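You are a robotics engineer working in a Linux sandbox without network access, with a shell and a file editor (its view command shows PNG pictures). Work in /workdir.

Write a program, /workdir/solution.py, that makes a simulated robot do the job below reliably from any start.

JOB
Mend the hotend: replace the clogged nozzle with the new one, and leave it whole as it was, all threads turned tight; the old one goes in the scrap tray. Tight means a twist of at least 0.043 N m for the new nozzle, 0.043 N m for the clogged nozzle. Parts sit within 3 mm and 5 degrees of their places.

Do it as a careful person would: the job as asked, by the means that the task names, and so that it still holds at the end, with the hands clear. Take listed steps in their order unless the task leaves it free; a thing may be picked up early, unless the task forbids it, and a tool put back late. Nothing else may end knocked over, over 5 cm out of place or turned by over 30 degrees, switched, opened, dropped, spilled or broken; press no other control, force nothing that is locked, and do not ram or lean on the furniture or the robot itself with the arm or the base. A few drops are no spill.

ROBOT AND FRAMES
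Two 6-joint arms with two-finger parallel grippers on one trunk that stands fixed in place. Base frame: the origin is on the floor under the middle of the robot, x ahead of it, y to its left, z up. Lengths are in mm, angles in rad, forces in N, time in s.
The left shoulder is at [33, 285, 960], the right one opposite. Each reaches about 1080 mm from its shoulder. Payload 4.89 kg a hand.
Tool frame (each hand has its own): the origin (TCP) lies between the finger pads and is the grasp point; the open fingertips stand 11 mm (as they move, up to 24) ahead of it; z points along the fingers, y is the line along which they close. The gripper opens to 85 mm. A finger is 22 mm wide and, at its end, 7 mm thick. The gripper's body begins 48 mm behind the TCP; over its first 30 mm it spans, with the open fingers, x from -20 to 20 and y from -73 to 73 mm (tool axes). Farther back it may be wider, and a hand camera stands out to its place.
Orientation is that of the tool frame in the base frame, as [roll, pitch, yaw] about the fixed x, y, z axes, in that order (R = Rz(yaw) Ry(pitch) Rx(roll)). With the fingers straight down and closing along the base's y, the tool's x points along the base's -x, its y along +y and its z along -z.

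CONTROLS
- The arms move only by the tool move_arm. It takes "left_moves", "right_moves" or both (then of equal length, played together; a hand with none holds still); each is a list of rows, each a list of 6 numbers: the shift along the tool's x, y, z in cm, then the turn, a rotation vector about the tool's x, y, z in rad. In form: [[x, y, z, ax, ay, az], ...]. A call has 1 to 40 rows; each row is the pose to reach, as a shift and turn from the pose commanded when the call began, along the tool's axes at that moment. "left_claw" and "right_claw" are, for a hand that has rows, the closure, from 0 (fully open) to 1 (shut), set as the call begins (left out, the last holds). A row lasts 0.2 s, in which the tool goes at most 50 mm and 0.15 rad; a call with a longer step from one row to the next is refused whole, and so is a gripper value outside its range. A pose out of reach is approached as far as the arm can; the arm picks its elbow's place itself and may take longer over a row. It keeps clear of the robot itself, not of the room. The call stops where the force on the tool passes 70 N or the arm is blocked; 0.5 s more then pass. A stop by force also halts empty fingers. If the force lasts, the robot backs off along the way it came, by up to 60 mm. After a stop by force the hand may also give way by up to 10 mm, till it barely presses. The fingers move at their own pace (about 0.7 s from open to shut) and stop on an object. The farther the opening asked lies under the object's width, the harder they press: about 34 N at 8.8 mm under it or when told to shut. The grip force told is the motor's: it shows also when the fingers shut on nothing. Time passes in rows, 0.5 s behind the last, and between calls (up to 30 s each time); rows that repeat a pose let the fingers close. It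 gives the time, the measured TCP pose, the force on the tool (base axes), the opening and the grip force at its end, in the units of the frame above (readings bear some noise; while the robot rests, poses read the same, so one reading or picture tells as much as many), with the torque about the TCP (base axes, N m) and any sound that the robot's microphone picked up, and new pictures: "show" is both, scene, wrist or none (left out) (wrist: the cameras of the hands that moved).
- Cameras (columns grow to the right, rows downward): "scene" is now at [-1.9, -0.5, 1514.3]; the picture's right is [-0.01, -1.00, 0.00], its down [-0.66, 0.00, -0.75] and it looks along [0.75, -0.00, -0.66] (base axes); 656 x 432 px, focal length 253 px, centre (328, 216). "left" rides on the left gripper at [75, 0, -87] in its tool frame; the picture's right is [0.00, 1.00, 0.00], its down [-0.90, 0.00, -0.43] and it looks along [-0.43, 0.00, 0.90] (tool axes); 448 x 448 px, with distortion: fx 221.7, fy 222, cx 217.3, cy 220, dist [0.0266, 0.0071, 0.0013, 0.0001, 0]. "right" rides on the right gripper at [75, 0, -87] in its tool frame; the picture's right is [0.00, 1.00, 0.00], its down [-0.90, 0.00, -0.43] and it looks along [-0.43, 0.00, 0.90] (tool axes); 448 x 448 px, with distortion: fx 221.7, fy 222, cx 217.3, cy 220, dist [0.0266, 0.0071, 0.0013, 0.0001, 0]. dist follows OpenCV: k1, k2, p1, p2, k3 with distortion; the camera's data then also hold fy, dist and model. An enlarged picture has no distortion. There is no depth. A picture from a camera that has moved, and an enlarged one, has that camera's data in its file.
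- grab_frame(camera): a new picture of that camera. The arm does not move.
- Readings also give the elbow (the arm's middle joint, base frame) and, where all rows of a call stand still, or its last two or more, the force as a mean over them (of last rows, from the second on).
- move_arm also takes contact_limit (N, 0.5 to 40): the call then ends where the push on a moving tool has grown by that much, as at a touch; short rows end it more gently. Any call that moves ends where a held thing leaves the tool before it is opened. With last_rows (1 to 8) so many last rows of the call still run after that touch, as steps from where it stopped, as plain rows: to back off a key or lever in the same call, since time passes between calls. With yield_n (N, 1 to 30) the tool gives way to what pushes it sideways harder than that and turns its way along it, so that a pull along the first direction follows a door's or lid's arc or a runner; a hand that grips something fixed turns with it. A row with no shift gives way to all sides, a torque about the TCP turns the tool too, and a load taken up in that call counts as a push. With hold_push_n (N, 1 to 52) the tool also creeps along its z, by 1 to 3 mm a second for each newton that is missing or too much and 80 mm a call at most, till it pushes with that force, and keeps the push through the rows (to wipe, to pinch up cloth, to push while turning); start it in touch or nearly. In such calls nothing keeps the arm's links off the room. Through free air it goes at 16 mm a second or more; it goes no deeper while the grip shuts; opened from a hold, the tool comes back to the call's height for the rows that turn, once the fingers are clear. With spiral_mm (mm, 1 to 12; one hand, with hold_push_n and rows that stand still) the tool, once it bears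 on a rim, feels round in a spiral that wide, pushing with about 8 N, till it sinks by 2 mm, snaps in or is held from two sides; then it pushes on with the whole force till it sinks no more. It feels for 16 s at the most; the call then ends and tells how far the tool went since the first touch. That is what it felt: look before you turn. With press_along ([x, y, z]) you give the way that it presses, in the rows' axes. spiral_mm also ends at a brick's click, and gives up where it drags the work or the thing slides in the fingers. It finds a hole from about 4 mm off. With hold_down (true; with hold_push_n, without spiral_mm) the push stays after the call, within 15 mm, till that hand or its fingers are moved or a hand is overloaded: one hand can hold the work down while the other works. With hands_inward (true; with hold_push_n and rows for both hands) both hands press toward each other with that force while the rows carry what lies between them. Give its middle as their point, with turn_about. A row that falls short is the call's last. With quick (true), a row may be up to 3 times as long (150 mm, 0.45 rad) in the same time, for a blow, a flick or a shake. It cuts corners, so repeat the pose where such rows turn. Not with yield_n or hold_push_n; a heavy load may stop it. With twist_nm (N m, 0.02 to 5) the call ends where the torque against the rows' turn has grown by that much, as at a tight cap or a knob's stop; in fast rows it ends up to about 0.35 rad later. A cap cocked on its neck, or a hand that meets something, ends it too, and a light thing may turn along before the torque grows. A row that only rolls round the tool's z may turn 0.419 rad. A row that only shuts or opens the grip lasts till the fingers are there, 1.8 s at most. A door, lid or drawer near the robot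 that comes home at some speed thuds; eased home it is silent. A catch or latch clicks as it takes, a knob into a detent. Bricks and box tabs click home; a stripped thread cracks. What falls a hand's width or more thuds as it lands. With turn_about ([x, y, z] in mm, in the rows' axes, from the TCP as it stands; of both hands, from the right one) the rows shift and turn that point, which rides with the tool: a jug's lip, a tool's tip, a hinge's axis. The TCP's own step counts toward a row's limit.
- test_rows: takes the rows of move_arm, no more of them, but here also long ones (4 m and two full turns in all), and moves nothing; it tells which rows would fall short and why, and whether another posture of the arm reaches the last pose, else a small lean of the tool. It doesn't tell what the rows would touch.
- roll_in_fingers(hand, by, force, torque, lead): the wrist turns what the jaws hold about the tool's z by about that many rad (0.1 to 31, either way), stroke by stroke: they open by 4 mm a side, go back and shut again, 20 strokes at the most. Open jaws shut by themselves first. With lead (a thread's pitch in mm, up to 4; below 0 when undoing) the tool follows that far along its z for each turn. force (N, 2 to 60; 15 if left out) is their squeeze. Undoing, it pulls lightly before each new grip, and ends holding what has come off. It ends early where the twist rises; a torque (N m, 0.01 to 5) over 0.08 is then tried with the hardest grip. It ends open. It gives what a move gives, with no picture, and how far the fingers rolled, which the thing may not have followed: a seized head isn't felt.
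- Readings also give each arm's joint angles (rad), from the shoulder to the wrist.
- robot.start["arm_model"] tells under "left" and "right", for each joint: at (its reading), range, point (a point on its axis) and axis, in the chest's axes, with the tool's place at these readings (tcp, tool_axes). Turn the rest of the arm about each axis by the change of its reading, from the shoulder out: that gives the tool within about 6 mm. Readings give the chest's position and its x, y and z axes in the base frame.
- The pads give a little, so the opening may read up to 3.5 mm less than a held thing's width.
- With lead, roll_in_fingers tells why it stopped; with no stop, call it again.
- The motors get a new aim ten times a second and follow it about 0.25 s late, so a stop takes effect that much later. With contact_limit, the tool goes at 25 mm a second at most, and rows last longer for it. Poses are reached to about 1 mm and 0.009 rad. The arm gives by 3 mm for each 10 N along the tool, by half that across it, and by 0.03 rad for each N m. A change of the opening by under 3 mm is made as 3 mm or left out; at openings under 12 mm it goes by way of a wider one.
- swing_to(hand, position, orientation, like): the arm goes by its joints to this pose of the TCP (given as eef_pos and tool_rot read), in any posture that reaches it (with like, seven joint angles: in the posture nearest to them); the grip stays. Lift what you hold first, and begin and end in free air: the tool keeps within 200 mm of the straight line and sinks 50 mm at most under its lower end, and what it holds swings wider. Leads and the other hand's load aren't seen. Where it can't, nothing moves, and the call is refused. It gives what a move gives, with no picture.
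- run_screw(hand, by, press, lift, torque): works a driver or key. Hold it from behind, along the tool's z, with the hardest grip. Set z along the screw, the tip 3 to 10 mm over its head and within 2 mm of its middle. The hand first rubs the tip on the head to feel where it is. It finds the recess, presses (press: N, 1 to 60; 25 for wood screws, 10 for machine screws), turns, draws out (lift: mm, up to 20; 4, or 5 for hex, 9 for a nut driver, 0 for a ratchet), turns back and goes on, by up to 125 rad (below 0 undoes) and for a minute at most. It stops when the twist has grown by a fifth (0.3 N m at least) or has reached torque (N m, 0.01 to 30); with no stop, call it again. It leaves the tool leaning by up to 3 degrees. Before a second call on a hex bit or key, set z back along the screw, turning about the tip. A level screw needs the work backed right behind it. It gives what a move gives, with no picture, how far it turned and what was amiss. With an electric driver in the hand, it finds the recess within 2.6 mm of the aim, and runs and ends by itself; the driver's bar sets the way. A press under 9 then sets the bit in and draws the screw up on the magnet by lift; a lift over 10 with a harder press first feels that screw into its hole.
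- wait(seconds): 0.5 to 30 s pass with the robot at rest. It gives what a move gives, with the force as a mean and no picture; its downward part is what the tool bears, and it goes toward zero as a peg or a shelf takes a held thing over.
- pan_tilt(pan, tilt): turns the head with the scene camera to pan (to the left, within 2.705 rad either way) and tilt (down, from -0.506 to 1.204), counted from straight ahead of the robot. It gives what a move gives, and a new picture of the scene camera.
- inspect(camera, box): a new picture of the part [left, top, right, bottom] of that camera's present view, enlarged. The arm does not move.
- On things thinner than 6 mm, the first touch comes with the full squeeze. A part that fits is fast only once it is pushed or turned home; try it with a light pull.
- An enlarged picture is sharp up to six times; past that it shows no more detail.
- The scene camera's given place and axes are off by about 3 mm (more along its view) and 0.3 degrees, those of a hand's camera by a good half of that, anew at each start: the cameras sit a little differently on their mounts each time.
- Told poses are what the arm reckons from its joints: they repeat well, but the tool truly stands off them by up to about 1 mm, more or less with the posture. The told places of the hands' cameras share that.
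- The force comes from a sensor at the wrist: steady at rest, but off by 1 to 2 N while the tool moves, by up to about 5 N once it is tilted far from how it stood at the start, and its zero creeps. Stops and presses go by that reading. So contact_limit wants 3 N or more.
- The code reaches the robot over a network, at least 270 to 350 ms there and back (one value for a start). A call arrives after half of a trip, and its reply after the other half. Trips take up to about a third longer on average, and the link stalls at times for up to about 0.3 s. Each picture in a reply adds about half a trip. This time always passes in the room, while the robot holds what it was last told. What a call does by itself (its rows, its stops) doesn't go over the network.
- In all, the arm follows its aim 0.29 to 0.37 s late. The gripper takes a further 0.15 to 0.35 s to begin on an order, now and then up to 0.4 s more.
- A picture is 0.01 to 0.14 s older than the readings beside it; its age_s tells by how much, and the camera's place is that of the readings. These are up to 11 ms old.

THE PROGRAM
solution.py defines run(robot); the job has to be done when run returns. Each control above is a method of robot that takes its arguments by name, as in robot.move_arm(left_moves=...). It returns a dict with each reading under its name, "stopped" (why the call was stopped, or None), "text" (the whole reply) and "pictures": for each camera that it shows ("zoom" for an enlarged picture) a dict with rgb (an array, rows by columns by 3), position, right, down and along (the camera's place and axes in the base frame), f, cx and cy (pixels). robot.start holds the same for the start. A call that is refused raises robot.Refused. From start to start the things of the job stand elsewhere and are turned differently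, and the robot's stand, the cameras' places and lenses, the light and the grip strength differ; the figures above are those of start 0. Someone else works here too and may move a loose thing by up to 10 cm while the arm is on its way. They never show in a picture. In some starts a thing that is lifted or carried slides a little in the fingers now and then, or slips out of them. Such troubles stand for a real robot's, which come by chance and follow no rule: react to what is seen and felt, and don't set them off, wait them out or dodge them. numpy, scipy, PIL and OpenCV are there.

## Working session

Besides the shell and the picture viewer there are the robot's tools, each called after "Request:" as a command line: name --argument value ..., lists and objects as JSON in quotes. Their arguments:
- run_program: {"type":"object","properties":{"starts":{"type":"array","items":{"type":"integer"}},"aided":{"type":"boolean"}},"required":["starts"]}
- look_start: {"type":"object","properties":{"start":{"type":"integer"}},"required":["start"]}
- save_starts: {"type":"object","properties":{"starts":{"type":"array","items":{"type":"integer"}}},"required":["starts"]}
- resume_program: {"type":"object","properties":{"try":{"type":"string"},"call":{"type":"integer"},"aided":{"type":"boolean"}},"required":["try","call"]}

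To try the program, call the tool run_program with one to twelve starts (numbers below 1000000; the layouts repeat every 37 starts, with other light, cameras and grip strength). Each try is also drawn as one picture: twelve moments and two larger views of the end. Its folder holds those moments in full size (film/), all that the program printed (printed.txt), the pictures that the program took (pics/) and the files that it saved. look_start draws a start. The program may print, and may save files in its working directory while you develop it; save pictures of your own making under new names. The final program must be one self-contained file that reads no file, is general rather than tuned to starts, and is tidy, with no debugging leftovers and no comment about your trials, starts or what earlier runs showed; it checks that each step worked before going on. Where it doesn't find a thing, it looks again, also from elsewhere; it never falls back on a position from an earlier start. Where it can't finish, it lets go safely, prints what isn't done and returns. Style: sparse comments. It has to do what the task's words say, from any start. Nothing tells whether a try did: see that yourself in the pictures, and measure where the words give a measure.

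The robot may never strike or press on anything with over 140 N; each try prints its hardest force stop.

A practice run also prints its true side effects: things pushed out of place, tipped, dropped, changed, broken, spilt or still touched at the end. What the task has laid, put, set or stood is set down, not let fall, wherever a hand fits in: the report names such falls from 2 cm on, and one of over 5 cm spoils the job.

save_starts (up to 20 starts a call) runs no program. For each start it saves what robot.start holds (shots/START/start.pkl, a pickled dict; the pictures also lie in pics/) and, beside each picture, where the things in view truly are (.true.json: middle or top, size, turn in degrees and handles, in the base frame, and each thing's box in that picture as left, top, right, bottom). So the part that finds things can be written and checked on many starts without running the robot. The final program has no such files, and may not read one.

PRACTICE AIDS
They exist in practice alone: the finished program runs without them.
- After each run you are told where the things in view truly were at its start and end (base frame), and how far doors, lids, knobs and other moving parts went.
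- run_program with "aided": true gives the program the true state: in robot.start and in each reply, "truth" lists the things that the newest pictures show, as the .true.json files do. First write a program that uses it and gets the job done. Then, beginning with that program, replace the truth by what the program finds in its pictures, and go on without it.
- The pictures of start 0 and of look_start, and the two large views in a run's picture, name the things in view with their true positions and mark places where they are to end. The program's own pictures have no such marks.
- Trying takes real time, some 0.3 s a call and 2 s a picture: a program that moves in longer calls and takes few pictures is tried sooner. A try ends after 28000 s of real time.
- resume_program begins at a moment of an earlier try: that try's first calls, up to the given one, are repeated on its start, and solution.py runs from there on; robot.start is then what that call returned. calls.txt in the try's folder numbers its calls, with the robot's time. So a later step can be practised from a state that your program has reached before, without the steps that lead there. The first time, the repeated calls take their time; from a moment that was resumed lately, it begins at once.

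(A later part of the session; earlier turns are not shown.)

```bash
cd /workdir; ls; wc -l src/*.py solution.py; ls runs | tail -20; cat runs/031_start297/printed.txt
```

```text
build.sh
dl.py
ed.py
kin.py
lg.sh
lib0.py
mont.py
off.py
pics
rp.py
runs
shots
sm.sh
solution.py
src
start0
tr.py
tv.py
zn.py
   324 src/a_base.py
   130 src/b_see.py
   178 src/c_things.py
   203 src/d_plan.py
    85 src/dev.py
   678 src/e_job.py
    17 src/faults.py
  1513 solution.py
  3128 total
028_start147
029_start138
029_start147
030_start161
030_start175
030_start184
030_start221
030_start258
031_start296
031_start297
031_start298
031_start299
031_start300
031_start301
031_start302
031_start303
031_start304
031_start305
031_start306
031_start307
fit_new: the fingers have no room at the new nozzle
fit_new: the fingers have no room at the new nozzle
fit_new: the fingers have no room at the new nozzle
fit_new: the fingers have no room at the new nozzle
fit_new: the fingers have no room at the new nozzle
fit_new: the fingers have no room at the new nozzle
Not done: screw the new nozzle in tight; put the sock back on
```

```bash
cd /workdir; cat src/d_plan.py
```

```text
# ---------------------------------------------------------------- planning

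class Load(NamedTuple):
    """A held thing."""
    name: str
    pose: Pose  # in the tool frame
    limits: np.ndarray  # its box in the tool frame
    rests: list  # tool poses that set it down on the origin
    release: float  # the opening that frees it


class Pinch(NamedTuple):
    """A way to take a loose nozzle."""
    place: float  # along the nozzle
    yaw: float  # from square across it
    shift: float  # of the pads' middle
    opening: float
    tilt: float  # about the line of closing
    roll: float


# Leaning by 45 degrees, a quarter turn of the hand stands the nozzle on its tube.
FOR_INSERTION = [Pinch(0, 0, 0, opening, 45 * DEG, np.pi) for opening in (27, 21)]
BY_COLLAR = [(0, 0, 0, 27), (0, 0, 0, 20), (0, 0, -6, 20), (0, 0, 6, 20)]
BY_ENDS = [((TIP_END + TUBE_END) / 2, yaw, shift, 46) for yaw, shift in ((90, 0), (90, -6), (90, 6), (75, 0), (105, 0))]
BY_TUBE = [(20, 0, 0, 18), (20, 0, 6, 12), (23, 0, 3, 12)]
ASLANT = [(0, yaw, shift, opening) for yaw in (25, -25, 45, -45) for shift, opening in ((-5, 26), (0, 32))]
FOR_CARRYING = [Pinch(place, yaw * DEG, shift, opening, tilt * DEG, roll)
                for place, yaw, shift, opening in BY_COLLAR + BY_ENDS + BY_TUBE + ASLANT
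                for tilt in (0, 15, -15, 30, -30, 45, -45, 55, -55) for roll in (0, np.pi)]


def pinch_pose(pinch, nozzle, floor):
    """The tool pose for a pinch, the pads 1 mm over the floor; None if they would not catch the right part."""
    middle, way = nozzle @ (UP * pinch.place), bearing(nozzle.R[:, 2]) + pinch.yaw
    R, tip = pointing(way, pinch.tilt, pinch.roll), fingertip(0)
    tool = Pose([*middle[:2], floor + 1 + 11 * abs(R[2, 0]) + tip * abs(R[2, 2])], R)

    def between_pads(tool, points):
        local = tool.inverse() @ points
        return (abs(local[:, 0]) < 11) & (local[:, 2] < tip)

    run = np.arange(-45, 45, 0.25)
    caught = run[between_pads(tool, middle + run[:, None] * heading(way))]
    if len(caught) == 0 or np.ptp(caught) < 2 * abs(pinch.shift) + 7:
        return None
    tool = tool + heading(way) * (pinch.shift - caught.mean())
    if pinch.opening < 19 and between_pads(tool, nozzle @ box(np.arange(-7, 8), [0], [COLLAR_HALF + 2])).any():
        return None
    return tool


def bounds(points):
    return np.column_stack([points.min(0), points.max(0)])


def nozzle_load(kind, held, release, rests=()):
    """A held nozzle. With no rests given, it is set down by a leaning hand so that it tips onto its side."""
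    rests, ends = list(rests), np.vstack([held @ NOZZLE_POINTS, box((-11, 11), [0], [fingertip(0)])])
    for tilt, roll in itertools.product(() if rests else (50, 40, 30, 15), (np.pi, 0)):
        R = pointing(0, tilt * DEG, roll)
        rests.append(Pose([*-R[:2] @ (held @ (UP * 8)), -(ends @ R[2]).min()], R))
    return Load(kind, held, bounds(held @ box(*NOZZLE_LIMITS)), rests, release)


def sock_grips(sock):
    """Ways to take a resting sock, as a tool pose, the width taken and the pose to set it down with.

    Those come first that set it down the nearest to upright, by a quarter turn of a leaning hand if need be.
    """
    grips = []
    leans = (0, 0, 16), (55, np.pi, 24.5), (45, np.pi, 24.5), (35, 0, 24.5), (20, 0, 20), (20, np.pi, 20)
    for axis in (1, 0, 2):
        if abs(sock.R[2, axis]) > 0.5:
            continue
        for (tilt, roll, depth), side in itertools.product(leans, (-1, 1)):
            R = pointing(bearing(sock.R[:, axis]) + side * np.pi / 2, tilt * DEG, roll)
            tool = Pose(sock.p - R[:, 2] * depth, R)
            rests = [resting_sock(rest) @ sock.inverse() @ tool for rest in SOCK_RESTS]
            k = next(k for k, rest in enumerate(rests) if rest.R[2, 2] < -0.5)
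            grips.append((-round(SOCK_RESTS[k][2, 2]), tool, SOCK_SIZE[axis], rests[k]))
    return [grip[1:] for grip in sorted(grips, key=first)]


def clearance(obstacles, pose, limits, floor=-np.inf):
    """The least gap of a hand to the obstacles; its fingers and load may reach down to the floor."""
    near = obstacles[obstacles.distances(pose @ [0, 0, -110]) < 250]
    gaps = near.gaps(pose, limits)
    gaps[np.ix_(near.tops() < floor + 0.5, [0, 1, 2, 3, *range(13, len(limits))])] = np.inf
    return gaps.min(initial=60)


def leeway(hand, obstacles, pose, opening, floor):
    """The least gap as the hand comes straight down to the pose."""
    if any(hand.linkage.joints(pose + UP * z) is None for z in (0, 40)):
        return -np.inf
    return min(clearance(obstacles, pose + UP * z, hand.limits(opening), floor) for z in (0, 20, 40))


def closes_freely(obstacles, pose, opening, nozzle, floor):
    """Whether the fingers get from that opening to the nozzle without sweeping anything along."""
    width = np.ptp(nozzle @ NOZZLE_POINTS @ pose.R[:, 1])
    return all(clearance(obstacles, pose, hand_limits(less), floor) > 0 for less in np.arange(opening - 10, width, -10))


def route(hand, obstacles, goal, opening=None):
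    """Rows that take the hand to the goal, or None. It rather rises than draws back toward the table's edge."""
    linkage, start, end = hand.linkage, hand.pose, hand.linkage.joints(goal, 0.05)
    if end is None:
        return None
    early, late = hand.limits(max(opening or 0, hand.opening)), hand.limits(opening)
    at_start, at_goal = min(clearance(obstacles, start, early), 25), min(clearance(obstacles, goal, late), 25)
    direct = [start] + [linkage.pose(hand.q + (end - hand.q) * s) for s in np.linspace(0, 1, 17)[1:-1]] + [goal]
    for height, back in sorted(itertools.product((0, 110, 150, 200, 270), (0, 70, 150)), key=lambda d: d[0] + 3 * d[1]):
        keys = [pose + UP * max(TABLE_HEIGHT + height - pose.p[2], 0) - heading(bearing(pose.p - linkage.base)) * back
                for pose in direct]
        fine = [pose for a, b in zip([start] + keys, keys + [goal]) for pose in a.steps(b, 6, 0.02)]
        rows, q = [start], hand.q
        for pose in fine:
            gone, left = np.dot(pose.apart(start), (1, 100)), np.dot(pose.apart(goal), (1, 100))
            if max(np.divide(pose.apart(rows[-1]), (np.clip(min(gone, left) / 2, 8, 36), 0.1))) < 1:
                continue
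            q, before = linkage.joints(pose, 0.0), q
            wanted = min(20, 0.8 * at_start - 1 + gone / 8, 0.8 * at_goal - 1 + left / 8)
            limits = early if len(rows) < 6 else late
            if q is None or abs(q - before).max() > 0.6 or clearance(obstacles, pose, limits) < wanted:
                break
            rows.append(pose)
        else:
            return rows[1:] + [goal, goal]
    return None


class Bench:
    """What is known of the table top."""

    def __init__(self, hotend):
        self.hotend, self.sock, self.tray = hotend, hotend + UP * SOCK_SEAT, None
        self.seated = True
        self.clutter = Boxes()
        self.cells, self.room = np.empty((0, 3)), np.empty(0)

    @property
    def level(self):
        return self.hotend.p[2]

    @property
    def seat(self):
        return self.hotend + UP * SOCK_SEAT

    def things(self, without=''):
        groups = dict(hotend=(self.hotend, HOTEND_LIMITS), sock=(self.sock, SOCK_LIMITS), tray=(self.tray, TRAY_LIMITS),
                      nozzle=(self.seated and self.hotend, SEATED_LIMITS))
        return Boxes(*[group for name, group in groups.items() if group[0] and name not in without])

    def obstacles(self, without='', clear_of=()):
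        """Everything on the table, and the table; low clutter at the points clear_of is the thing to be taken."""
        clutter = self.clutter
        for point in clear_of:
            clutter = clutter[(clutter.distances(point) > 14) | (clutter.tops() > self.level + 50)]
        table = Boxes((Pose(self.hotend.p, np.eye(3)), [((-300, 600), (-900, 500), (-60, 0))]))
        return self.things(without) + clutter + table

    def in_tray(self, point):
        return bool(self.tray) and all(abs((self.tray.inverse() @ point)[:2]) < (52, 40))

    def floor(self, point):
        """The height of what a thing at that point lies on."""
        things = self.things('sock nozzle')
        low = things[things.tops() < self.level + 8]
        return low.tops()[low.distances([*point[:2], self.level + 1]) < 3].max(initial=self.level)

    def carve(self, views):
        """Map the room on the table, and box in whatever else hides the table top from all the views."""
        cell, heights = 7.0, np.array([4, 9, 15, 22, 30, 38, 47, 58, 72, 90, 120, 170, 300])
        grid = self.hotend.p + lattice(np.arange(-330, 400, cell), np.arange(-305, 330, cell))
        _, labels = cv2.connectedComponents(np.any([view.bare(grid) for view in views], axis=0).astype(np.uint8))
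        bare = labels == np.bincount(labels.ravel(), minlength=2)[1:].argmax() + 1
        shown = np.any([np.isfinite(view.colour('table', grid)) for view in views], axis=0)
        things = self.things()
        known = np.array([things.distances(point + UP).min() < 10 for point in grid[~bare]])
        past_edge = cv2.erode(np.maximum.accumulate(bare, 0).astype(np.uint8), None, iterations=2).astype(bool)
        taken = shown & ~bare & past_edge
        taken[~bare] &= ~known
        edge = taken & (cv2.distanceTransform(taken.astype(np.uint8), cv2.DIST_L1, 3) < 4)
        above = grid[edge][:, None] + heights[:, None] * UP
        clear = np.any([view.bare(above) for view in views], axis=0) | (heights == heights[-1])
        self.clutter = Boxes(*[(Pose(point, np.eye(3)), [((-5, 5), (-5, 5), (0, height))])
                               for point, height in zip(grid[edge], heights[clear.argmax(1)])])
        room = cv2.distanceTransform(np.pad(bare, 1).astype(np.uint8), cv2.DIST_L2, 5)[1:-1, 1:-1] * cell
        self.cells, self.room = grid[::3, ::3].reshape(-1, 3), room[::3, ::3].ravel()

    def spots(self, near, shun=()):
        """Free places on the table, the better first: roomy, near a point and far from the points to shun."""
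        things = self.things()
        cells, room = self.cells[self.room > 30], self.room[self.room > 30]
        room = np.minimum(room, [things.distances(cell + UP).min() for cell in cells])
        cost = np.linalg.norm(cells - near, axis=1) - 4 * np.minimum(room, 70)
        for point in shun:
            cost += 3 * np.maximum(130 - np.linalg.norm(cells - point, axis=1), 0)
        return [cells[i] for i in np.argsort(cost) if room[i] > 30][:12]
```

```bash
cd /workdir; cat src/e_job.py | sed -n 1,360p
```

```text
# ---------------------------------------------------------------- the job

PARKED = dict(left=Pose((480, 450, 1020), pointing()), right=Pose((480, -570, 1020), pointing()))
TIGHT = 0.043


class Job:
    def __init__(self, robot):
        self.robot = robot
        self.left, self.right = self.hands = Hand(robot, 'left'), Hand(robot, 'right')
        self.bench = None
        self.scene_error = np.zeros(3)
        self.views = []
        self.loose = dict(new=None, clogged=None)
        self.tried = Counter()

    # Moving

    def other(self, hand):
        return self.left if hand is self.right else self.right

    def obstacles(self, hand, **options):
        other = self.other(hand)
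        room = self.bench.obstacles(**options) if self.bench else Boxes()
        return room + Boxes((other.pose, other.limits()))

    def move(self, hand, rows, opening=None, **options):
        if hand.follow(rows, opening, **options):
            raise Trouble(f'the {hand.side} arm stopped: {hand.stopped}')
        if hand.load and not hand.holds():
            raise Trouble(f'the {hand.side} hand has lost what it held')

    def shift(self, hand, shift, step=6.0):
        self.move(hand, hand.pose.steps(hand.pose + shift, step, 0.1))

    def travel(self, hand, goal, opening=None):
        rows = route(hand, self.obstacles(hand), goal, opening)
        if rows is None:
            raise Trouble(f'no free way for the {hand.side} arm')
        self.move(hand, rows, opening)

    def park(self, hand):
        if hand.pose.apart(PARKED[hand.side])[0] > 10:
            self.travel(hand, PARKED[hand.side])

    def approach(self, hand, goal):
        """Go the last, short way to a pose, stopping at anything that is met."""
        self.move(hand, hand.pose.steps(goal, 4, 0.03) + [goal], contact_limit=7)
        hand.settle(goal)

    def lower(self, hand, goal, slack):
        """Come straight down until something bears, no more than slack over the goal."""
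        self.approach(hand, goal + UP * (slack + 3))
        for _ in range(2):
            if hand.touch(goal.p - UP * 7 - hand.pose.p) and hand.pose.p[2] < goal.p[2] + slack:
                return
        raise Trouble('nothing bears where it should')

    def let_go(self, hand):
        """Open the fingers. Gives the pose of what they held."""
        load, hand.load = hand.load, None
        self.move(hand, [hand.pose + UP * 0.5] * 4, load.release)
        return hand.pose @ load.pose

    def note(self, name, pose):
        if name == 'sock':
            self.bench.sock = pose
        else:
            self.loose[name] = pose

    def holder(self, name):
        return next((hand for hand in self.hands if hand.load and hand.load.name == name), None)

    # Looking

    def picture(self, hand, point, radius, without=''):
        view = hand.picture(point, radius)
        view.screens += self.bench.things(without)
        return view

    def face(self, hand, point, distance, along=-UP, without=''):
        """Bring the hand's camera to see a point from about that distance and direction. Tells whether it could."""
        obstacles, things = self.obstacles(hand), self.bench.things(without)
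        opening = None if hand.load or hand.opening > 55 else 60
        out, options = bearing(point - hand.linkage.base), []
        for way, tilt, roll in box(range(-60, 61, 20), range(0, 61, 12), range(-160, 161, 20)) * DEG:
            R = pointing(out + way, tilt, roll)
            miss = np.linalg.norm(R @ hand.mount.R[:, 2] - unit(along))
            for farther in (0, 40, 100):
                pose = Pose(point - R @ (hand.mount @ (UP * (distance + farther))), R)
                if miss < 0.9 and (q := hand.linkage.joints(pose)) is not None:
                    options.append((miss + 0.08 * abs(q - hand.q).max() + farther / 120, pose))
        free = (pose for _, pose in sorted(options, key=first)
                if not things.hide(pose @ hand.mount.p, point + box((-5, 5), (-5, 5), [2])).any()
                and clearance(obstacles, pose, hand.limits(opening)) > 22)
        for pose in itertools.islice(free, 20):
            if rows := route(hand, obstacles, pose, opening):
                self.move(hand, rows, opening)
                return True
        return False

    def scene(self, picture):
        view = View(picture)
        view.place = view.place + self.scene_error
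        return view

    def scene_views(self):
        wide = self.scene(self.robot.grab_frame(camera='scene')['pictures']['scene'])
        window = wide.window(self.bench.hotend.p + X * 20, 200)
        return [wide, self.scene(self.robot.inspect(camera='scene', box=window)['pictures']['zoom'])]

    def overview(self, hand):
        middle = self.bench.hotend.p + (30, 40 * hand.linkage.sign, 0)
        self.face(hand, middle, 370, (0.15, -0.5 * hand.linkage.sign, -1), 'hotend sock nozzle tray')
        return hand.picture(middle, 330)

    def calibrate(self, hand):
        """Find where the hand's camera truly sits, from the sight of its own open fingers."""
        views = [hand.picture(hand.pose @ (4, side * 44, 3), 18) for side in (1, -1)]
        for view in views:
            view.screens = Boxes((hand.pose, [((-30, 30), y, (-60, 30)) for y in ((50, 80), (-80, -50))]))
        x, share = fit(views, pads(hand.opening), lambda x: hand.pose @ Pose(x, np.eye(3)), (0, 0, 0), (3, 3, 3), 5)
        if share < 0.8:
            return False
        hand.mount_error = hand.mount_error - x
        return True

    def chart(self, views):
        bench = self.bench
        bench.tray = None
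        for view in views:
            view.screens += bench.things()
        bench.tray = find_tray(views[1:], bench.hotend.p + X * 50, 270)
        for view in views:
            view.screens += bench.things('hotend sock nozzle')
        bench.carve(views)
        self.views = views[1:]

    def survey(self):
        """Look over the whole table afresh."""
        for hand in self.hands:
            self.park(hand)
        views = self.scene_views() + [self.overview(self.left)]
        self.park(self.left)
        self.chart(views + [self.overview(self.right)])

    def upright_over(self, point, yaw):
        """The right hand pointing down at a point, turned by yaw or else by half a turn more."""
        for pose in (Pose(point, pointing(yaw)), Pose(point, pointing(yaw + np.pi))):
            if self.right.linkage.joints(pose) is not None:
                return pose
        raise Trouble('it is out of reach')

    def find_bench(self):
        for hand in self.hands:
            self.travel(hand, PARKED[hand.side], WIDEST)
        for pan, tilt in ((0, 0.74), (-0.5, 0.74), (0.5, 0.74), (0, 0.95), (0, 0.55)):
            wide = View(self.robot.pan_tilt(pan=pan, tilt=tilt)['pictures']['scene'])
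            if hotend := find_hotend(wide):
                break
        else:
            raise Trouble('the hotend is not in sight')
        sight = hotend.p - wide.place.p
        self.robot.pan_tilt(pan=float(bearing(sight)), tilt=float(np.arctan2(-sight[2], np.hypot(*sight[:2]))))
        self.bench, self.scene_error = Bench(hotend), np.zeros(3)
        bench, views = self.bench, self.scene_views()
        seen, _ = refine(views[1:], DRESSED, find_hotend(views[1]) or hotend, (10, 10, 0), (0, 0, 0.3), 8)
        bench.hotend, bench.sock = seen, seen + UP * SOCK_SEAT
        bench.carve(views)
        overviews = []
        for hand in self.hands:
            view, before = self.overview(hand), hand.mount_error
            view_tool = hand.pose
            if not self.calibrate(hand):
                self.face(hand, bench.spots(seen.p)[0], 240)
                if not self.calibrate(hand):
                    raise Trouble(f'the {hand.side} camera does not show the fingers')
            view.place = view.place + view_tool.R @ (hand.mount_error - before)
            overviews.append(view)
            if hand is self.left:
                self.park(hand)
        bench.carve(views + overviews)
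        nearer, _ = refine(overviews[-1:], DRESSED, seen, (10, 10, 1), (0, 0, 0.3), 10)
        bench.sock = self.measure_sock(nearer + UP * SOCK_SEAT)
        bench.hotend = bench.sock - UP * SOCK_SEAT
        self.scene_error = bench.hotend.p - seen.p
        for view in views:
            view.place = view.place + self.scene_error
        self.chart(views + overviews)

    def measure_sock(self, sock):
        """Place the sock on the hotend from close by, from three sides so that the camera's errors cancel."""
        hand, seen = self.right, []
        for yaw in (2.1, -2.1, 0):
            out = bearing(sock.p - hand.linkage.base) if yaw else 0
            self.travel(hand, Pose(sock.p + UP * 58, pointing(out + yaw)), WIDEST)
            sock, share = refine([hand.picture(sock.p, 32)], SOCK, sock, 5, (0, 0, 0.2), 5)
            if share < 0.6:
                raise Trouble('the sock on the hotend is not made out')
            seen.append([*sock.p, bearing(sock.R[:, 0])])
        return upright(np.mean(seen, axis=0))

    def hand_for(self, point):
        hand = self.left if np.linalg.norm((point - self.right.linkage.base)[:2]) > 1000 else self.right
        self.park(self.other(hand))
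        return hand

    def sightings(self, last, candidates):
        """Where a loose thing may lie: where it was last, then wherever wider looks show its like."""
        hotend = self.bench.hotend.p
        if last:
            yield last
        around = [hotend + heading(angle) * 110 for angle in (np.pi, 1, -1)]
        for point in ([last.p] if last else []) + [None] + around:
            if point is None:
                self.survey()
                views = self.views
            else:
                hand = self.hand_for(point)
                self.face(hand, point, 300, (0.1, 0, -1), 'hotend sock nozzle tray')
                views = [self.picture(hand, point, 220, 'sock')]
            tried = []
            for _, guess in sorted((pair for view in views for pair in candidates(view)), key=first, reverse=True):
                fresh = all(guess.apart(other)[0] > 30 for other in tried)
                if fresh and len(tried) < 3 and np.linalg.norm(guess.p - hotend) < 420:
                    tried.append(guess)
                    yield guess

    def nozzle_near(self, hand, kind, guess, radius):
        bench, view = self.bench, self.picture(hand, guess @ (UP * 6), radius)
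        found = sorted(nozzle_candidates(view, kind, bench.floor(guess.p)), key=first, reverse=True)
        for pose in [pose for _, pose in found[:4]] + [guess]:
            pose, _ = fit_nozzle(view, kind, pose, bench.floor(pose.p))
            pose, share = fit_nozzle(view, kind, pose, bench.floor(pose.p))
            ring = pose.p + lathe((-COLLAR_RADIUS, 18))
            on_table = mean_colour(view, 'table', ring, 0.7) + mean_colour(view, 'teal', ring, 0)
            if share + 0.3 * (bench.in_tray(pose.p) or on_table) > 0.87:
                self.loose[kind] = pose
                return pose
        return None

    def spot_nozzle(self, kind):
        for guess in self.sightings(self.loose[kind], lambda view: nozzle_candidates(view, kind, self.bench.level)):
            hand = self.hand_for(guess.p)
            if self.face(hand, guess.p, 220) and (nozzle := self.nozzle_near(hand, kind, guess, 45)):
                return nozzle
        raise Trouble(f'the {kind} nozzle is not to be found')

    def sock_on_hotend(self):
        """Bring the right hand over the hotend. Gives the pose of the sock there, or None."""
        hand, seat = self.right, self.bench.seat
        self.travel(hand, self.upright_over(seat.p + UP * 66, bearing(seat.R[:, 0])), 45)
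        view = hand.picture(seat.p + UP * 4, 35)
        pose, share = max((refine([view], SOCK, seat + UP * z, (1, 1, 4), 0.1) for z in (0, 5, 10)), key=second)
        return None if share < 0.6 else seat if pose.apart(seat)[0] < 3 else pose

    def tumbled_sock(self, sock):
        """How the sock lies, from two looks that show all its sides; with no hole in sight it is upside down."""
        hand, views = self.right, []
        edge = bearing(sock.R[:, np.argmin(abs(sock.R[2]))])
        for yaw in (45 * DEG, 225 * DEG):
            self.face(hand, sock.p, 190, heading(edge + yaw) - UP, 'sock')
            views.append(self.picture(hand, sock.p, 28, 'sock'))
        _, sock = fit_sock(views, sock.p, self.bench.floor(sock.p))
        poses = [Pose(sock.p, sock.R @ turn(Y, k * np.pi / 2)) for k in range(4)]
        scores = [0.65 if pose.R[2, 2] < -0.5 else max(hole_seen(view, pose) for view in views) for pose in poses]
        return poses[np.argmax(scores)]

    def spot_sock(self):
        bench, hand = self.bench, self.right
        if np.linalg.norm((bench.sock.p - bench.hotend.p)[:2]) < 40 and (sock := self.sock_on_hotend()):
            return sock
        for guess in self.sightings(bench.sock, lambda view: sock_candidates(view, bench.level)):
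            if not self.face(hand, guess.p, 180, heading(bearing(guess.p - hand.linkage.base)) / 2 - UP, 'sock'):
                continue
            view = self.picture(hand, guess.p, 45, 'sock')
            share, sock = max(sock_candidates(view, bench.floor(guess.p)), key=first, default=(0, None))
            if share > 0.6:
                if sock.R[:, 0] @ bench.sock.R[:, 0] < 0:
                    sock = Pose(sock.p, sock.R @ turn(UP, np.pi))
                bench.sock = sock
                return sock if sock.R[2, 2] > 0.9 and hole_seen(view, sock) > 0.8 else self.tumbled_sock(sock)
        raise Trouble('the sock is not to be found')

    def spot_tray(self, hand):
        bench = self.bench
        for _ in range(4):
            if not bench.tray:
                self.survey()
                continue
            last = bench.tray
            self.face(hand, last.p + UP * TRAY_RIM, 280, without='tray')
            bench.tray = find_tray([self.picture(hand, last.p, 190, 'tray')], last.p, 120)
            if bench.tray and bench.tray.apart(last)[0] < 30:
                return
        raise Trouble('the scrap tray is not to be found')

    # Taking and putting down

    def carry(self, hand, places, accept=lambda place: True):
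        """Bring the load over the first of the places that the hand can serve. Gives the pose to set it down with."""
        obstacles, load = self.obstacles(hand), hand.load
        for margin, place, rest in itertools.product((10, 4), places, load.rests):
            goal = place @ rest
            if (leeway(hand, obstacles, goal, load.release, place.p[2]) > margin and accept(place)
                    and (rows := route(hand, obstacles, goal + UP * 35))):
                self.move(hand, rows)
                return goal
        return None

    def set_down(self, hand, goal):
        if not goal:
            raise Trouble('there is no place to put it down')
        self.lower(hand, goal, 10)
        self.note(hand.load.name, self.let_go(hand))
        self.shift(hand, UP * 45)

    def pinches(self, nozzle, hands, choices, margin):
        """The better first, ways to take a nozzle: the hand, the pinch and the height to which the pads come down."""
        bench, found = self.bench, []
        floor = nozzle.p[2] - COLLAR_HALF if stands(nozzle) else bench.floor(nozzle.p)
        obstacles = bench.obstacles(clear_of=nozzle @ box([0], [0], (-6, 6, 20)))
        levels = {floor, max(floor, bench.level + PLATE_TOP)}
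        for hand, level, (rank, pinch) in itertools.product(hands, levels, enumerate(choices)):
            pose = pinch_pose(pinch, nozzle, level)
            gap = leeway(hand, obstacles, pose, pinch.opening, level) if pose else -np.inf
            if gap > margin and closes_freely(obstacles, pose, pinch.opening, nozzle, level):
                drawbacks = sum((rank / len(choices), level > floor, hand is self.left, self.tried[pinch] / 2))
                found.append((3 * drawbacks - min(gap, 6), (hand, pinch, level)))
        return [way for _, way in sorted(found, key=first)]

    def hover(self, nozzle, ways):
        """Bring a hand over the nozzle for the first of the ways that it can get to. Gives that way, or None."""
        for hand, pinch, floor in ways[:20]:
            self.park(self.other(hand))
            obstacles, over = self.obstacles(hand), pinch_pose(pinch, nozzle, floor) + UP * 38
            opening = max(pinch.opening, 40 if clearance(obstacles, over, hand_limits(40)) > 3 else 0)
            if rows := route(hand, obstacles, over, opening):
                self.move(hand, rows, opening)
                return hand, pinch, floor
        return None

    def pinch(self, kind, nozzle, hand, pinch, floor):
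        """Take a nozzle from right above. Tells whether it was still there."""
        hidden = self.bench.things().hide(hand.pose @ hand.mount.p, nozzle @ box([0], [0], (-6, 0, 6))).any()
        seen = nozzle if hidden else self.nozzle_near(hand, kind, nozzle, 32)
        if not seen or abs((seen @ [(0, 0, 0), (0, 0, 20)] - nozzle @ [(0, 0, 0), (0, 0, 20)])[:, :2]).max() > 5:
            return False
        self.tried[pinch] += 1
        goal = pinch_pose(pinch, seen, floor) or pinch_pose(pinch, nozzle, floor)
        hand.grip(pinch.opening)
        if stands(seen):
            self.approach(hand, goal)
        else:
            self.lower(hand, goal - UP, 4.5)
            hand.line(hand.pose + UP)
        hand.grip(0)
        if not hand.holds():
            raise Trouble(f'the {kind} nozzle was not taken')
        held = hand.pose.inverse() @ seen
```

```bash
cd /workdir; cat src/e_job.py | sed -n 360,700p
```

```text
        held = hand.pose.inverse() @ seen
        foot = upright([*seen.p[:2], min(floor, self.bench.floor(seen.p)), bearing(seen.R[:, 2])])
        hand.load = nozzle_load(kind, held, pinch.opening, [] if stands(seen) else [foot.inverse() @ hand.pose])
        self.shift(hand, UP * 40)
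        self.tried.clear()
        return True

    def take_any_way(self, kind, nozzle):
        """Take a loose nozzle with whichever hand and pinch there is room for."""
        way = self.hover(nozzle, self.pinches(nozzle, self.hands, FOR_CARRYING, 0))
        if not way:
            raise Trouble(f'the fingers have no room at the {kind} nozzle')
        self.pinch(kind, nozzle, *way)

    def lay_out(self, hand):
        """Lay a held nozzle on the open table, if possible so that it can be taken for insertion."""
        bench = self.bench
        spots = bench.spots(bench.hotend.p + (-100, -30 if hand is self.right else 60, 0), [bench.sock.p])
        out = bearing(bench.hotend.p - self.right.linkage.base)

        def handy(place):
            collar, way = place @ (UP * COLLAR_RADIUS), bearing(place.R[:, 0])
            nozzles = [lying([*collar, way + a, 0]) for a in (-0.2, 0.2)]
            return all(self.pinches(nozzle, [self.right], FOR_INSERTION[:1], 5) for nozzle in nozzles)

        goal = (self.carry(hand, [upright([*spot, out + a * DEG]) for spot in spots for a in (-40, 40, -65, 65)], handy)
                or self.carry(hand, [upright([*spot, a * DEG]) for spot in spots for a in range(0, 360, 20)]))
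        self.set_down(hand, goal)

    def lift_sock(self):
        bench, hand = self.bench, self.right
        sock = bench.sock = self.spot_sock()
        floor = sock.p[2] - resting_sock(sock.R).p[2]
        obstacles = self.obstacles(hand, without='sock', clear_of=sock @ box((-8, 8), (-8, 8), [0]))
        for (margin, gap), (tool, width, rest) in itertools.product(((4, 18), (1.5, 9)), sock_grips(sock)):
            if leeway(hand, obstacles, tool, width + gap, floor) > margin:
                break
        else:
            raise Trouble('the fingers have no room at the sock')
        self.travel(hand, tool + UP * 42, width + gap)
        self.approach(hand, tool)
        if hand.grip(width - 6) > width + 3 or not hand.holds():
            raise Trouble('the sock was not taken')
        held = hand.pose.inverse() @ sock
        hand.load, bench.sock = Load('sock', held, bounds(held @ box(*SOCK_LIMITS[0])), [rest], width + 18), None
        self.shift(hand, UP * 36, 4)

    def put_sock_aside(self):
        bench, hand = self.bench, self.right
        spots = bench.spots(bench.hotend.p + (-75, -125, 0), [pose.p for pose in self.loose.values() if pose])
        turns = sorted(range(-150, 181, 30), key=abs)
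        self.set_down(hand, self.carry(hand, [upright([*spot, a * DEG]) for spot in spots for a in turns]))

    # The steps

    def take_sock_off(self):
        found = [pair for view in self.views for pair in nozzle_candidates(view, 'new', self.bench.level)]
        self.loose['new'] = max(found, key=first, default=(0, None))[1]
        if not self.holder('sock'):
            self.lift_sock()
        self.put_sock_aside()

    def grip_collar(self, kind, height):
        """Take the collar of the nozzle that stands in the block, the fingertips that high over the block."""
        hand, hotend = self.right, self.bench.hotend
        goal = self.upright_over(hotend.p + UP * (BLOCK_TOP + height + fingertip(0)), bearing(hotend.R[:, 0]))
        self.travel(hand, goal + UP * 32, 26)
        self.approach(hand, goal)
        width = hand.grip(0)
        if width < 2.5:
            self.bench.seated, self.loose[kind] = False, None
        if not 11 < width < 14.5:
            raise Trouble(f'the {kind} nozzle is not in the block')

    def unscrew(self):
        hand = self.right
        self.grip_collar('clogged', 2.7)
        if 'come off' not in hand.roll(by=-31, force=30, lead=-1):
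            raise Trouble('the clogged nozzle does not come off')
        hand.grip(0)
        hand.load = nozzle_load('clogged', Pose(UP * (fingertip(0) - 2), np.eye(3)), 24)
        self.shift(hand, UP * 36, 4)
        self.bench.seated = False

    def lay_in_tray(self):
        bench, hand = self.bench, self.right
        for _ in range(3):
            if tray := bench.tray:
                out = bearing(tray.p - hand.linkage.base)
                spots = tray @ [(x, y, TRAY_FLOOR) for x, y in ((0, 0), (18, 0), (-18, 0), (0, 10), (0, -10))]
                goal = self.carry(hand, [upright([*spot, out + a * DEG])
                                         for spot in spots for a in (20, -20, 0, 45, -45, 75, -75)])
                seen, share = refine([self.picture(hand, tray.p, 90, 'tray')], TRAY, tray, (3, 3, 0), (0, 0, 0.04))
                if share > 0.55 and seen.apart(tray)[0] < 5:
                    return self.set_down(hand, goal)
            self.spot_tray(hand)
        raise Trouble('the scrap tray is not made out')

    def remove_clogged(self):
        bench = self.bench
        if bench.seated and not self.holder('clogged'):
            self.unscrew()
        bench.seated = False
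        for _ in range(6):
            if self.left.load:
                self.lay_out(self.left)
            if self.right.load:
                self.lay_in_tray()
            nozzle = self.spot_nozzle('clogged')
            if not bench.in_tray(nozzle.p):
                self.spot_tray(self.hand_for(nozzle.p))
            if bench.in_tray(nozzle.p):
                return
            self.take_any_way('clogged', nozzle)
        raise Trouble('the clogged nozzle does not get into the tray')

    def fetch_new(self):
        """Get the new nozzle into the right hand, leaning for insertion. Gives its pose in the tool frame."""
        for _ in range(6):
            if hand := self.holder('new'):
                self.lay_out(hand)
            nozzle = self.spot_nozzle('new')
            ways = [] if stands(nozzle) else self.pinches(nozzle, [self.right], FOR_INSERTION, 2)
            if not (way := self.hover(nozzle, ways)):
                self.take_any_way('new', nozzle)
            elif self.pinch('new', nozzle, *way):
                return self.right.load.pose
        raise Trouble('the new nozzle cannot be taken')

    def sight_nozzle(self, held):
        """Measure the held nozzle against the block, from the hand's own camera and from the side."""
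        bench, hand = self.bench, self.right
        middle = (hand.pose @ held.p + bench.hotend.p + UP * 50) / 2
        own, side = hand.picture(middle, 40), self.left.picture(middle, 45)
        side.screens += hand.boxes()
        hotend, _ = refine([own], COLUMN, bench.hotend, 0.7, 0, 2)
        seen, _ = refine([side], COLUMN, hotend, 2, 0, 4)
        side.place = side.place + (hotend.p - seen.p)
        pose, share = refine([own, side], NOZZLES['new'], hand.pose @ held, 3, (0.1, 0.1, 0))
        if share < 0.5:
            raise Trouble('the new nozzle is not seen in the fingers')
        return hotend.p + UP * BLOCK_TOP, hand.pose.inverse() @ pose

    def insert(self):
        bench, hand = self.bench, self.right
        held = self.fetch_new()
        bore = bench.hotend.p + UP * BLOCK_TOP
        way = bearing(bore - hand.linkage.base) + 10 * DEG

        def tube_at(height):
            R = pointing(way, 45 * DEG)
            axis = R @ held.R[:, 2]
            R = Rotation.from_rotvec(np.cross(axis, -UP)).as_matrix() @ R
            return Pose(bore + UP * height - R @ (held @ (UP * TUBE_END)), R)

        self.travel(hand, tube_at(30))
        self.approach(hand, tube_at(12))
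        if not self.face(self.left, bore + UP * 10, 190, heading(way - 105 * DEG) - UP * 0.45, 'nozzle'):
            raise Trouble('there is no place to watch the bore from')
        for _ in range(5):
            bore, held = self.sight_nozzle(held)
            offset, lean = hand.pose.apart(tube_at(12))
            if offset > 3 or lean > 0.06:
                self.approach(hand, tube_at(12))
                continue
            self.approach(hand, tube_at(2.5))
            hand.touch(tube_at(-11.5).p - hand.pose.p, step=2)
            if hand.pose.p[2] < tube_at(-7).p[2]:
                break
            self.approach(hand, tube_at(12))
        else:
            raise Trouble('the new nozzle does not find the bore')
        self.let_go(hand)
        bench.seated, self.loose['new'] = True, None
        self.shift(hand, -hand.pose.R[:, 2] * 45)
        self.park(self.left)

    def nozzle_height(self):
        """How far the new nozzle's collar stands over the block."""
        bench, hand = self.bench, self.right
        guess = Pose(bench.hotend.p + UP * (BLOCK_TOP + COLLAR_HALF + 2), pointing())
        self.face(hand, guess.p, 180, heading(bearing(guess.p - hand.linkage.base)) - UP * 0.7, 'nozzle')
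        view = hand.picture(guess.p - UP * 12, 35)
        hotend, _ = refine([view], COLUMN, bench.hotend, 1, 0, 2)
        pose, share = refine([view], NOZZLES['new'][:2], guess + (hotend.p - bench.hotend.p), (0.3, 0.3, 4), 0, 5)
        if share < 0.4:
            raise Trouble('the new nozzle is not seen in the block')
        return pose.p[2] - COLLAR_HALF - hotend.p[2] - BLOCK_TOP

    def tighten(self):
        hand = self.right
        self.grip_collar('new', 3.7)
        if 'twist' not in hand.roll(by=31, force=20, lead=0.3, torque=0.1):
            raise Trouble('the new nozzle does not come tight')
        hand.grip(0)
        rest = hand.torque[2]
        hand.line(hand.pose @ Pose((0, 0, 0), turn(UP, 0.05)))
        twist = hand.torque[2] - rest
        self.move(hand, [hand.pose] * 3, 26)
        self.shift(hand, UP * 36)
        if twist < TIGHT * 1.5 or self.nozzle_height() > 2:
            raise Trouble('the new nozzle is not home and tight')

    def fit_new(self):
        if not self.bench.seated:
            self.insert()
        self.tighten()

    def sock_in_hand(self):
        """The held sock's pose in the tool frame. It is soft, and no wider than the fingers are open."""
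        hand = self.right
        guess = hand.pose @ hand.load.pose
        model = [(SOCK[0][0] * [1, min(hand.opening / SOCK_SIZE[1], 1), 1], 'orange')]
        pose, share = refine([hand.picture(guess.p, 30)], model, guess, (4, 4, 1), 0.05, 6)
        if share < 0.5:
            raise Trouble('the sock is askew in the fingers')
        return hand.pose.inverse() @ pose

    def push_sock_on(self):
        hand, seat = self.right, self.bench.seat
        goal = self.upright_over(seat.p, bearing(seat.R[:, 0] * hand.load.pose.R[1, 1]))
        self.travel(hand, goal + UP * 58)
        goal = goal - goal.R @ (self.sock_in_hand().p * [1, 0, 1])
        self.approach(hand, goal + UP * 30)
        hand.touch(-UP * 24, step=2)
        for _ in range(3):
            if hand.holds():
                hand.follow([hand.pose] * 12, hold_push_n=25, spiral_mm=4)
            if 'snap' in hand.text or hand.pose.p[2] < goal.p[2] + 2:
                break
        self.let_go(hand)
        self.bench.sock = seat
        self.shift(hand, UP * 43)

    def press_sock(self):
        """Press on the sock's top, a fingertip on either side of the nozzle."""
        hand, seat = self.right, self.bench.seat
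        goal = self.upright_over(seat.p + UP * (SOCK_SIZE[2] / 2 + fingertip(12)), bearing(seat.R[:, 0]))
        self.travel(hand, goal + UP * 25, 12)
        self.lower(hand, goal, 5)
        hand.follow([hand.pose] * 12, hold_push_n=30)
        self.shift(hand, UP * 30)

    def put_sock_on(self):
        hand, seat = self.right, self.bench.seat
        for _ in range(6):
            if hand.load:
                self.put_sock_aside()
            self.lift_sock()
            if min(abs(hand.load.pose.R[1, 1]), -hand.load.pose.R[2, 2]) > 0.99:
                break
        else:
            raise Trouble('the sock cannot be stood upright')
        self.push_sock_on()
        for _ in range(3):
            proud = self.measure_sock(seat).p[2] - seat.p[2] if self.sock_on_hotend() else np.inf
            if proud < 0.6:
                return
            if proud > 4:
                break
            self.press_sock()
        raise Trouble('the sock is not home')

    def recover(self):
        """After a mishap: note what has been lost, and get the hands into free air."""
        bench, reply = self.bench, self.robot.wait(seconds=2)
        for hand in self.hands:
            hand.read(reply)
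            if hand.load and not hand.holds():
                name, (x, y, _) = hand.load.name, hand.pose @ hand.load.pose.p
                self.note(name, Pose((x, y, bench.level + COLLAR_RADIUS), hand.pose.R @ hand.load.pose.R))
                hand.load = None
                if name != 'sock' and np.hypot(*(bench.hotend.p[:2] - (x, y))) < 8:
                    bench.seated = True
            elif hand.holds() and not hand.load:
                hand.grip(hand.opening + 12)
            if clearance(self.obstacles(hand), hand.pose, hand.limits()) < 20:
                hand.line(hand.pose + UP * 40, step=6, contact_limit=12)

    def attempt(self, step, tries=6):
        """Tells whether the step worked out in the end."""
        for n in range(tries):
            try:
                if n:
                    self.recover()
                if n in (2, 4) and self.views:
                    self.survey()
                step()
                return True
            except (Trouble, self.robot.Refused, ValueError, IndexError) as trouble:
                print(f'{step.__name__}: {trouble}')
        return False

    def free_hands(self):
        for hand in self.hands:
            if hand.load and hand.load.name == 'sock':
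                self.put_sock_aside()
            elif hand.load:
                self.lay_out(hand)
            self.park(hand)

    def run(self):
        steps = [(self.find_bench, 'find the hotend'),
                 (self.take_sock_off, 'take the sock off'),
                 (self.remove_clogged, 'unscrew the clogged nozzle and lay it in the scrap tray'),
                 (self.fit_new, 'screw the new nozzle in tight'),
                 (self.put_sock_on, 'put the sock back on')]
        while steps and self.attempt(steps[0][0]):
            del steps[0]
        undone = [what for _, what in steps]
        if undone:
            self.attempt(self.recover, 1)
        if not self.attempt(self.free_hands):
            undone.append('clear the hands')
        print('Not done: ' + '; '.join(undone) if undone else 'The hotend is mended.')


def run(robot):
    Job(robot).run()
```

```bash
cd /workdir; ls runs/031_start297 runs/031_start297/pics | head -120; cut -c1-170 runs/031_start297/calls.txt | tail -70
```

```text
runs/031_start297:
calls.txt
film
film.png
pics
printed.txt
solution.py

runs/031_start297/pics:
000_left.json
000_left.png
000_right.json
000_right.png
000_scene.json
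000_scene.png
004_scene.json
004_scene.png
005_scene.json
005_scene.png
006_scene.json
006_scene.png
007_zoom.json
007_zoom.png
010_zoom.json
010_zoom.png
011_zoom.json
011_zoom.png
012_zoom.json
012_zoom.png
017_zoom.json
017_zoom.png
018_zoom.json
018_zoom.png
019_zoom.json
019_zoom.png
021_zoom.json
021_zoom.png
025_zoom.json
025_zoom.png
028_zoom.json
028_zoom.png
030_zoom.json
030_zoom.png
058_zoom.json
058_zoom.png
065_zoom.json
065_zoom.png
069_zoom.json
069_zoom.png
073_zoom.json
073_zoom.png
077_zoom.json
077_zoom.png
079_zoom.json
079_zoom.png
081_zoom.json
081_zoom.png
085_zoom.json
085_zoom.png
088_scene.json
088_scene.png
089_zoom.json
089_zoom.png
091_zoom.json
091_zoom.png
095_zoom.json
095_zoom.png
098_zoom.json
098_zoom.png
102_zoom.json
102_zoom.png
105_scene.json
105_scene.png
106_zoom.json
106_zoom.png
108_zoom.json
108_zoom.png
111_zoom.json
111_zoom.png
114_zoom.json
114_zoom.png
116_zoom.json
116_zoom.png
119_scene.json
119_scene.png
120_zoom.json
120_zoom.png
121_zoom.json
121_zoom.png
123_zoom.json
123_zoom.png
127_zoom.json
127_zoom.png
130_zoom.json
130_zoom.png
37 216.9 s roll_in_fingers
38 218.5 s move_arm
39 221.5 s move_arm
40 230.6 s move_arm
41 234.2 s move_arm
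42 234.6 s inspect
43 237.2 s move_arm
44 240.2 s move_arm
45 242.4 s move_arm
46 245.1 s move_arm
47 247.4 s move_arm
48 247.8 s inspect
49 254.9 s move_arm
50 261.7 s move_arm
51 262.0 s inspect
52 269.3 s move_arm
53 277.2 s move_arm
54 277.5 s inspect
55 285.6 s move_arm
56 292.4 s move_arm
57 292.7 s inspect
58 295.9 s move_arm
59 296.2 s inspect
60 301.1 s move_arm
61 301.4 s inspect
62 304.9 s wait
63 308.4 s move_arm
64 308.8 s inspect
65 312.2 s wait
66 319.9 s move_arm
67 320.2 s grab_frame
68 320.7 s inspect
69 326.5 s move_arm
70 326.8 s inspect
71 332.2 s move_arm
72 337.5 s move_arm
73 337.8 s inspect
74 343.7 s move_arm
75 350.1 s move_arm
76 350.4 s inspect
77 353.9 s wait
78 355.4 s move_arm
79 355.8 s inspect
80 359.2 s wait
81 365.4 s move_arm
82 365.8 s grab_frame
83 366.3 s inspect
84 372.1 s move_arm
85 372.4 s inspect
86 377.8 s move_arm
87 383.0 s move_arm
88 383.4 s inspect
89 389.2 s move_arm
90 396.7 s inspect
91 403.4 s move_arm
92 403.7 s inspect
93 410.2 s move_arm
94 410.6 s grab_frame
95 411.1 s inspect
96 415.0 s inspect
97 420.4 s move_arm
98 420.7 s inspect
99 426.8 s move_arm
100 433.1 s move_arm
101 433.5 s inspect
102 437.0 s wait
103 438.5 s move_arm
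104 438.8 s inspect
105 442.3 s wait
106 448.6 s move_arm
```

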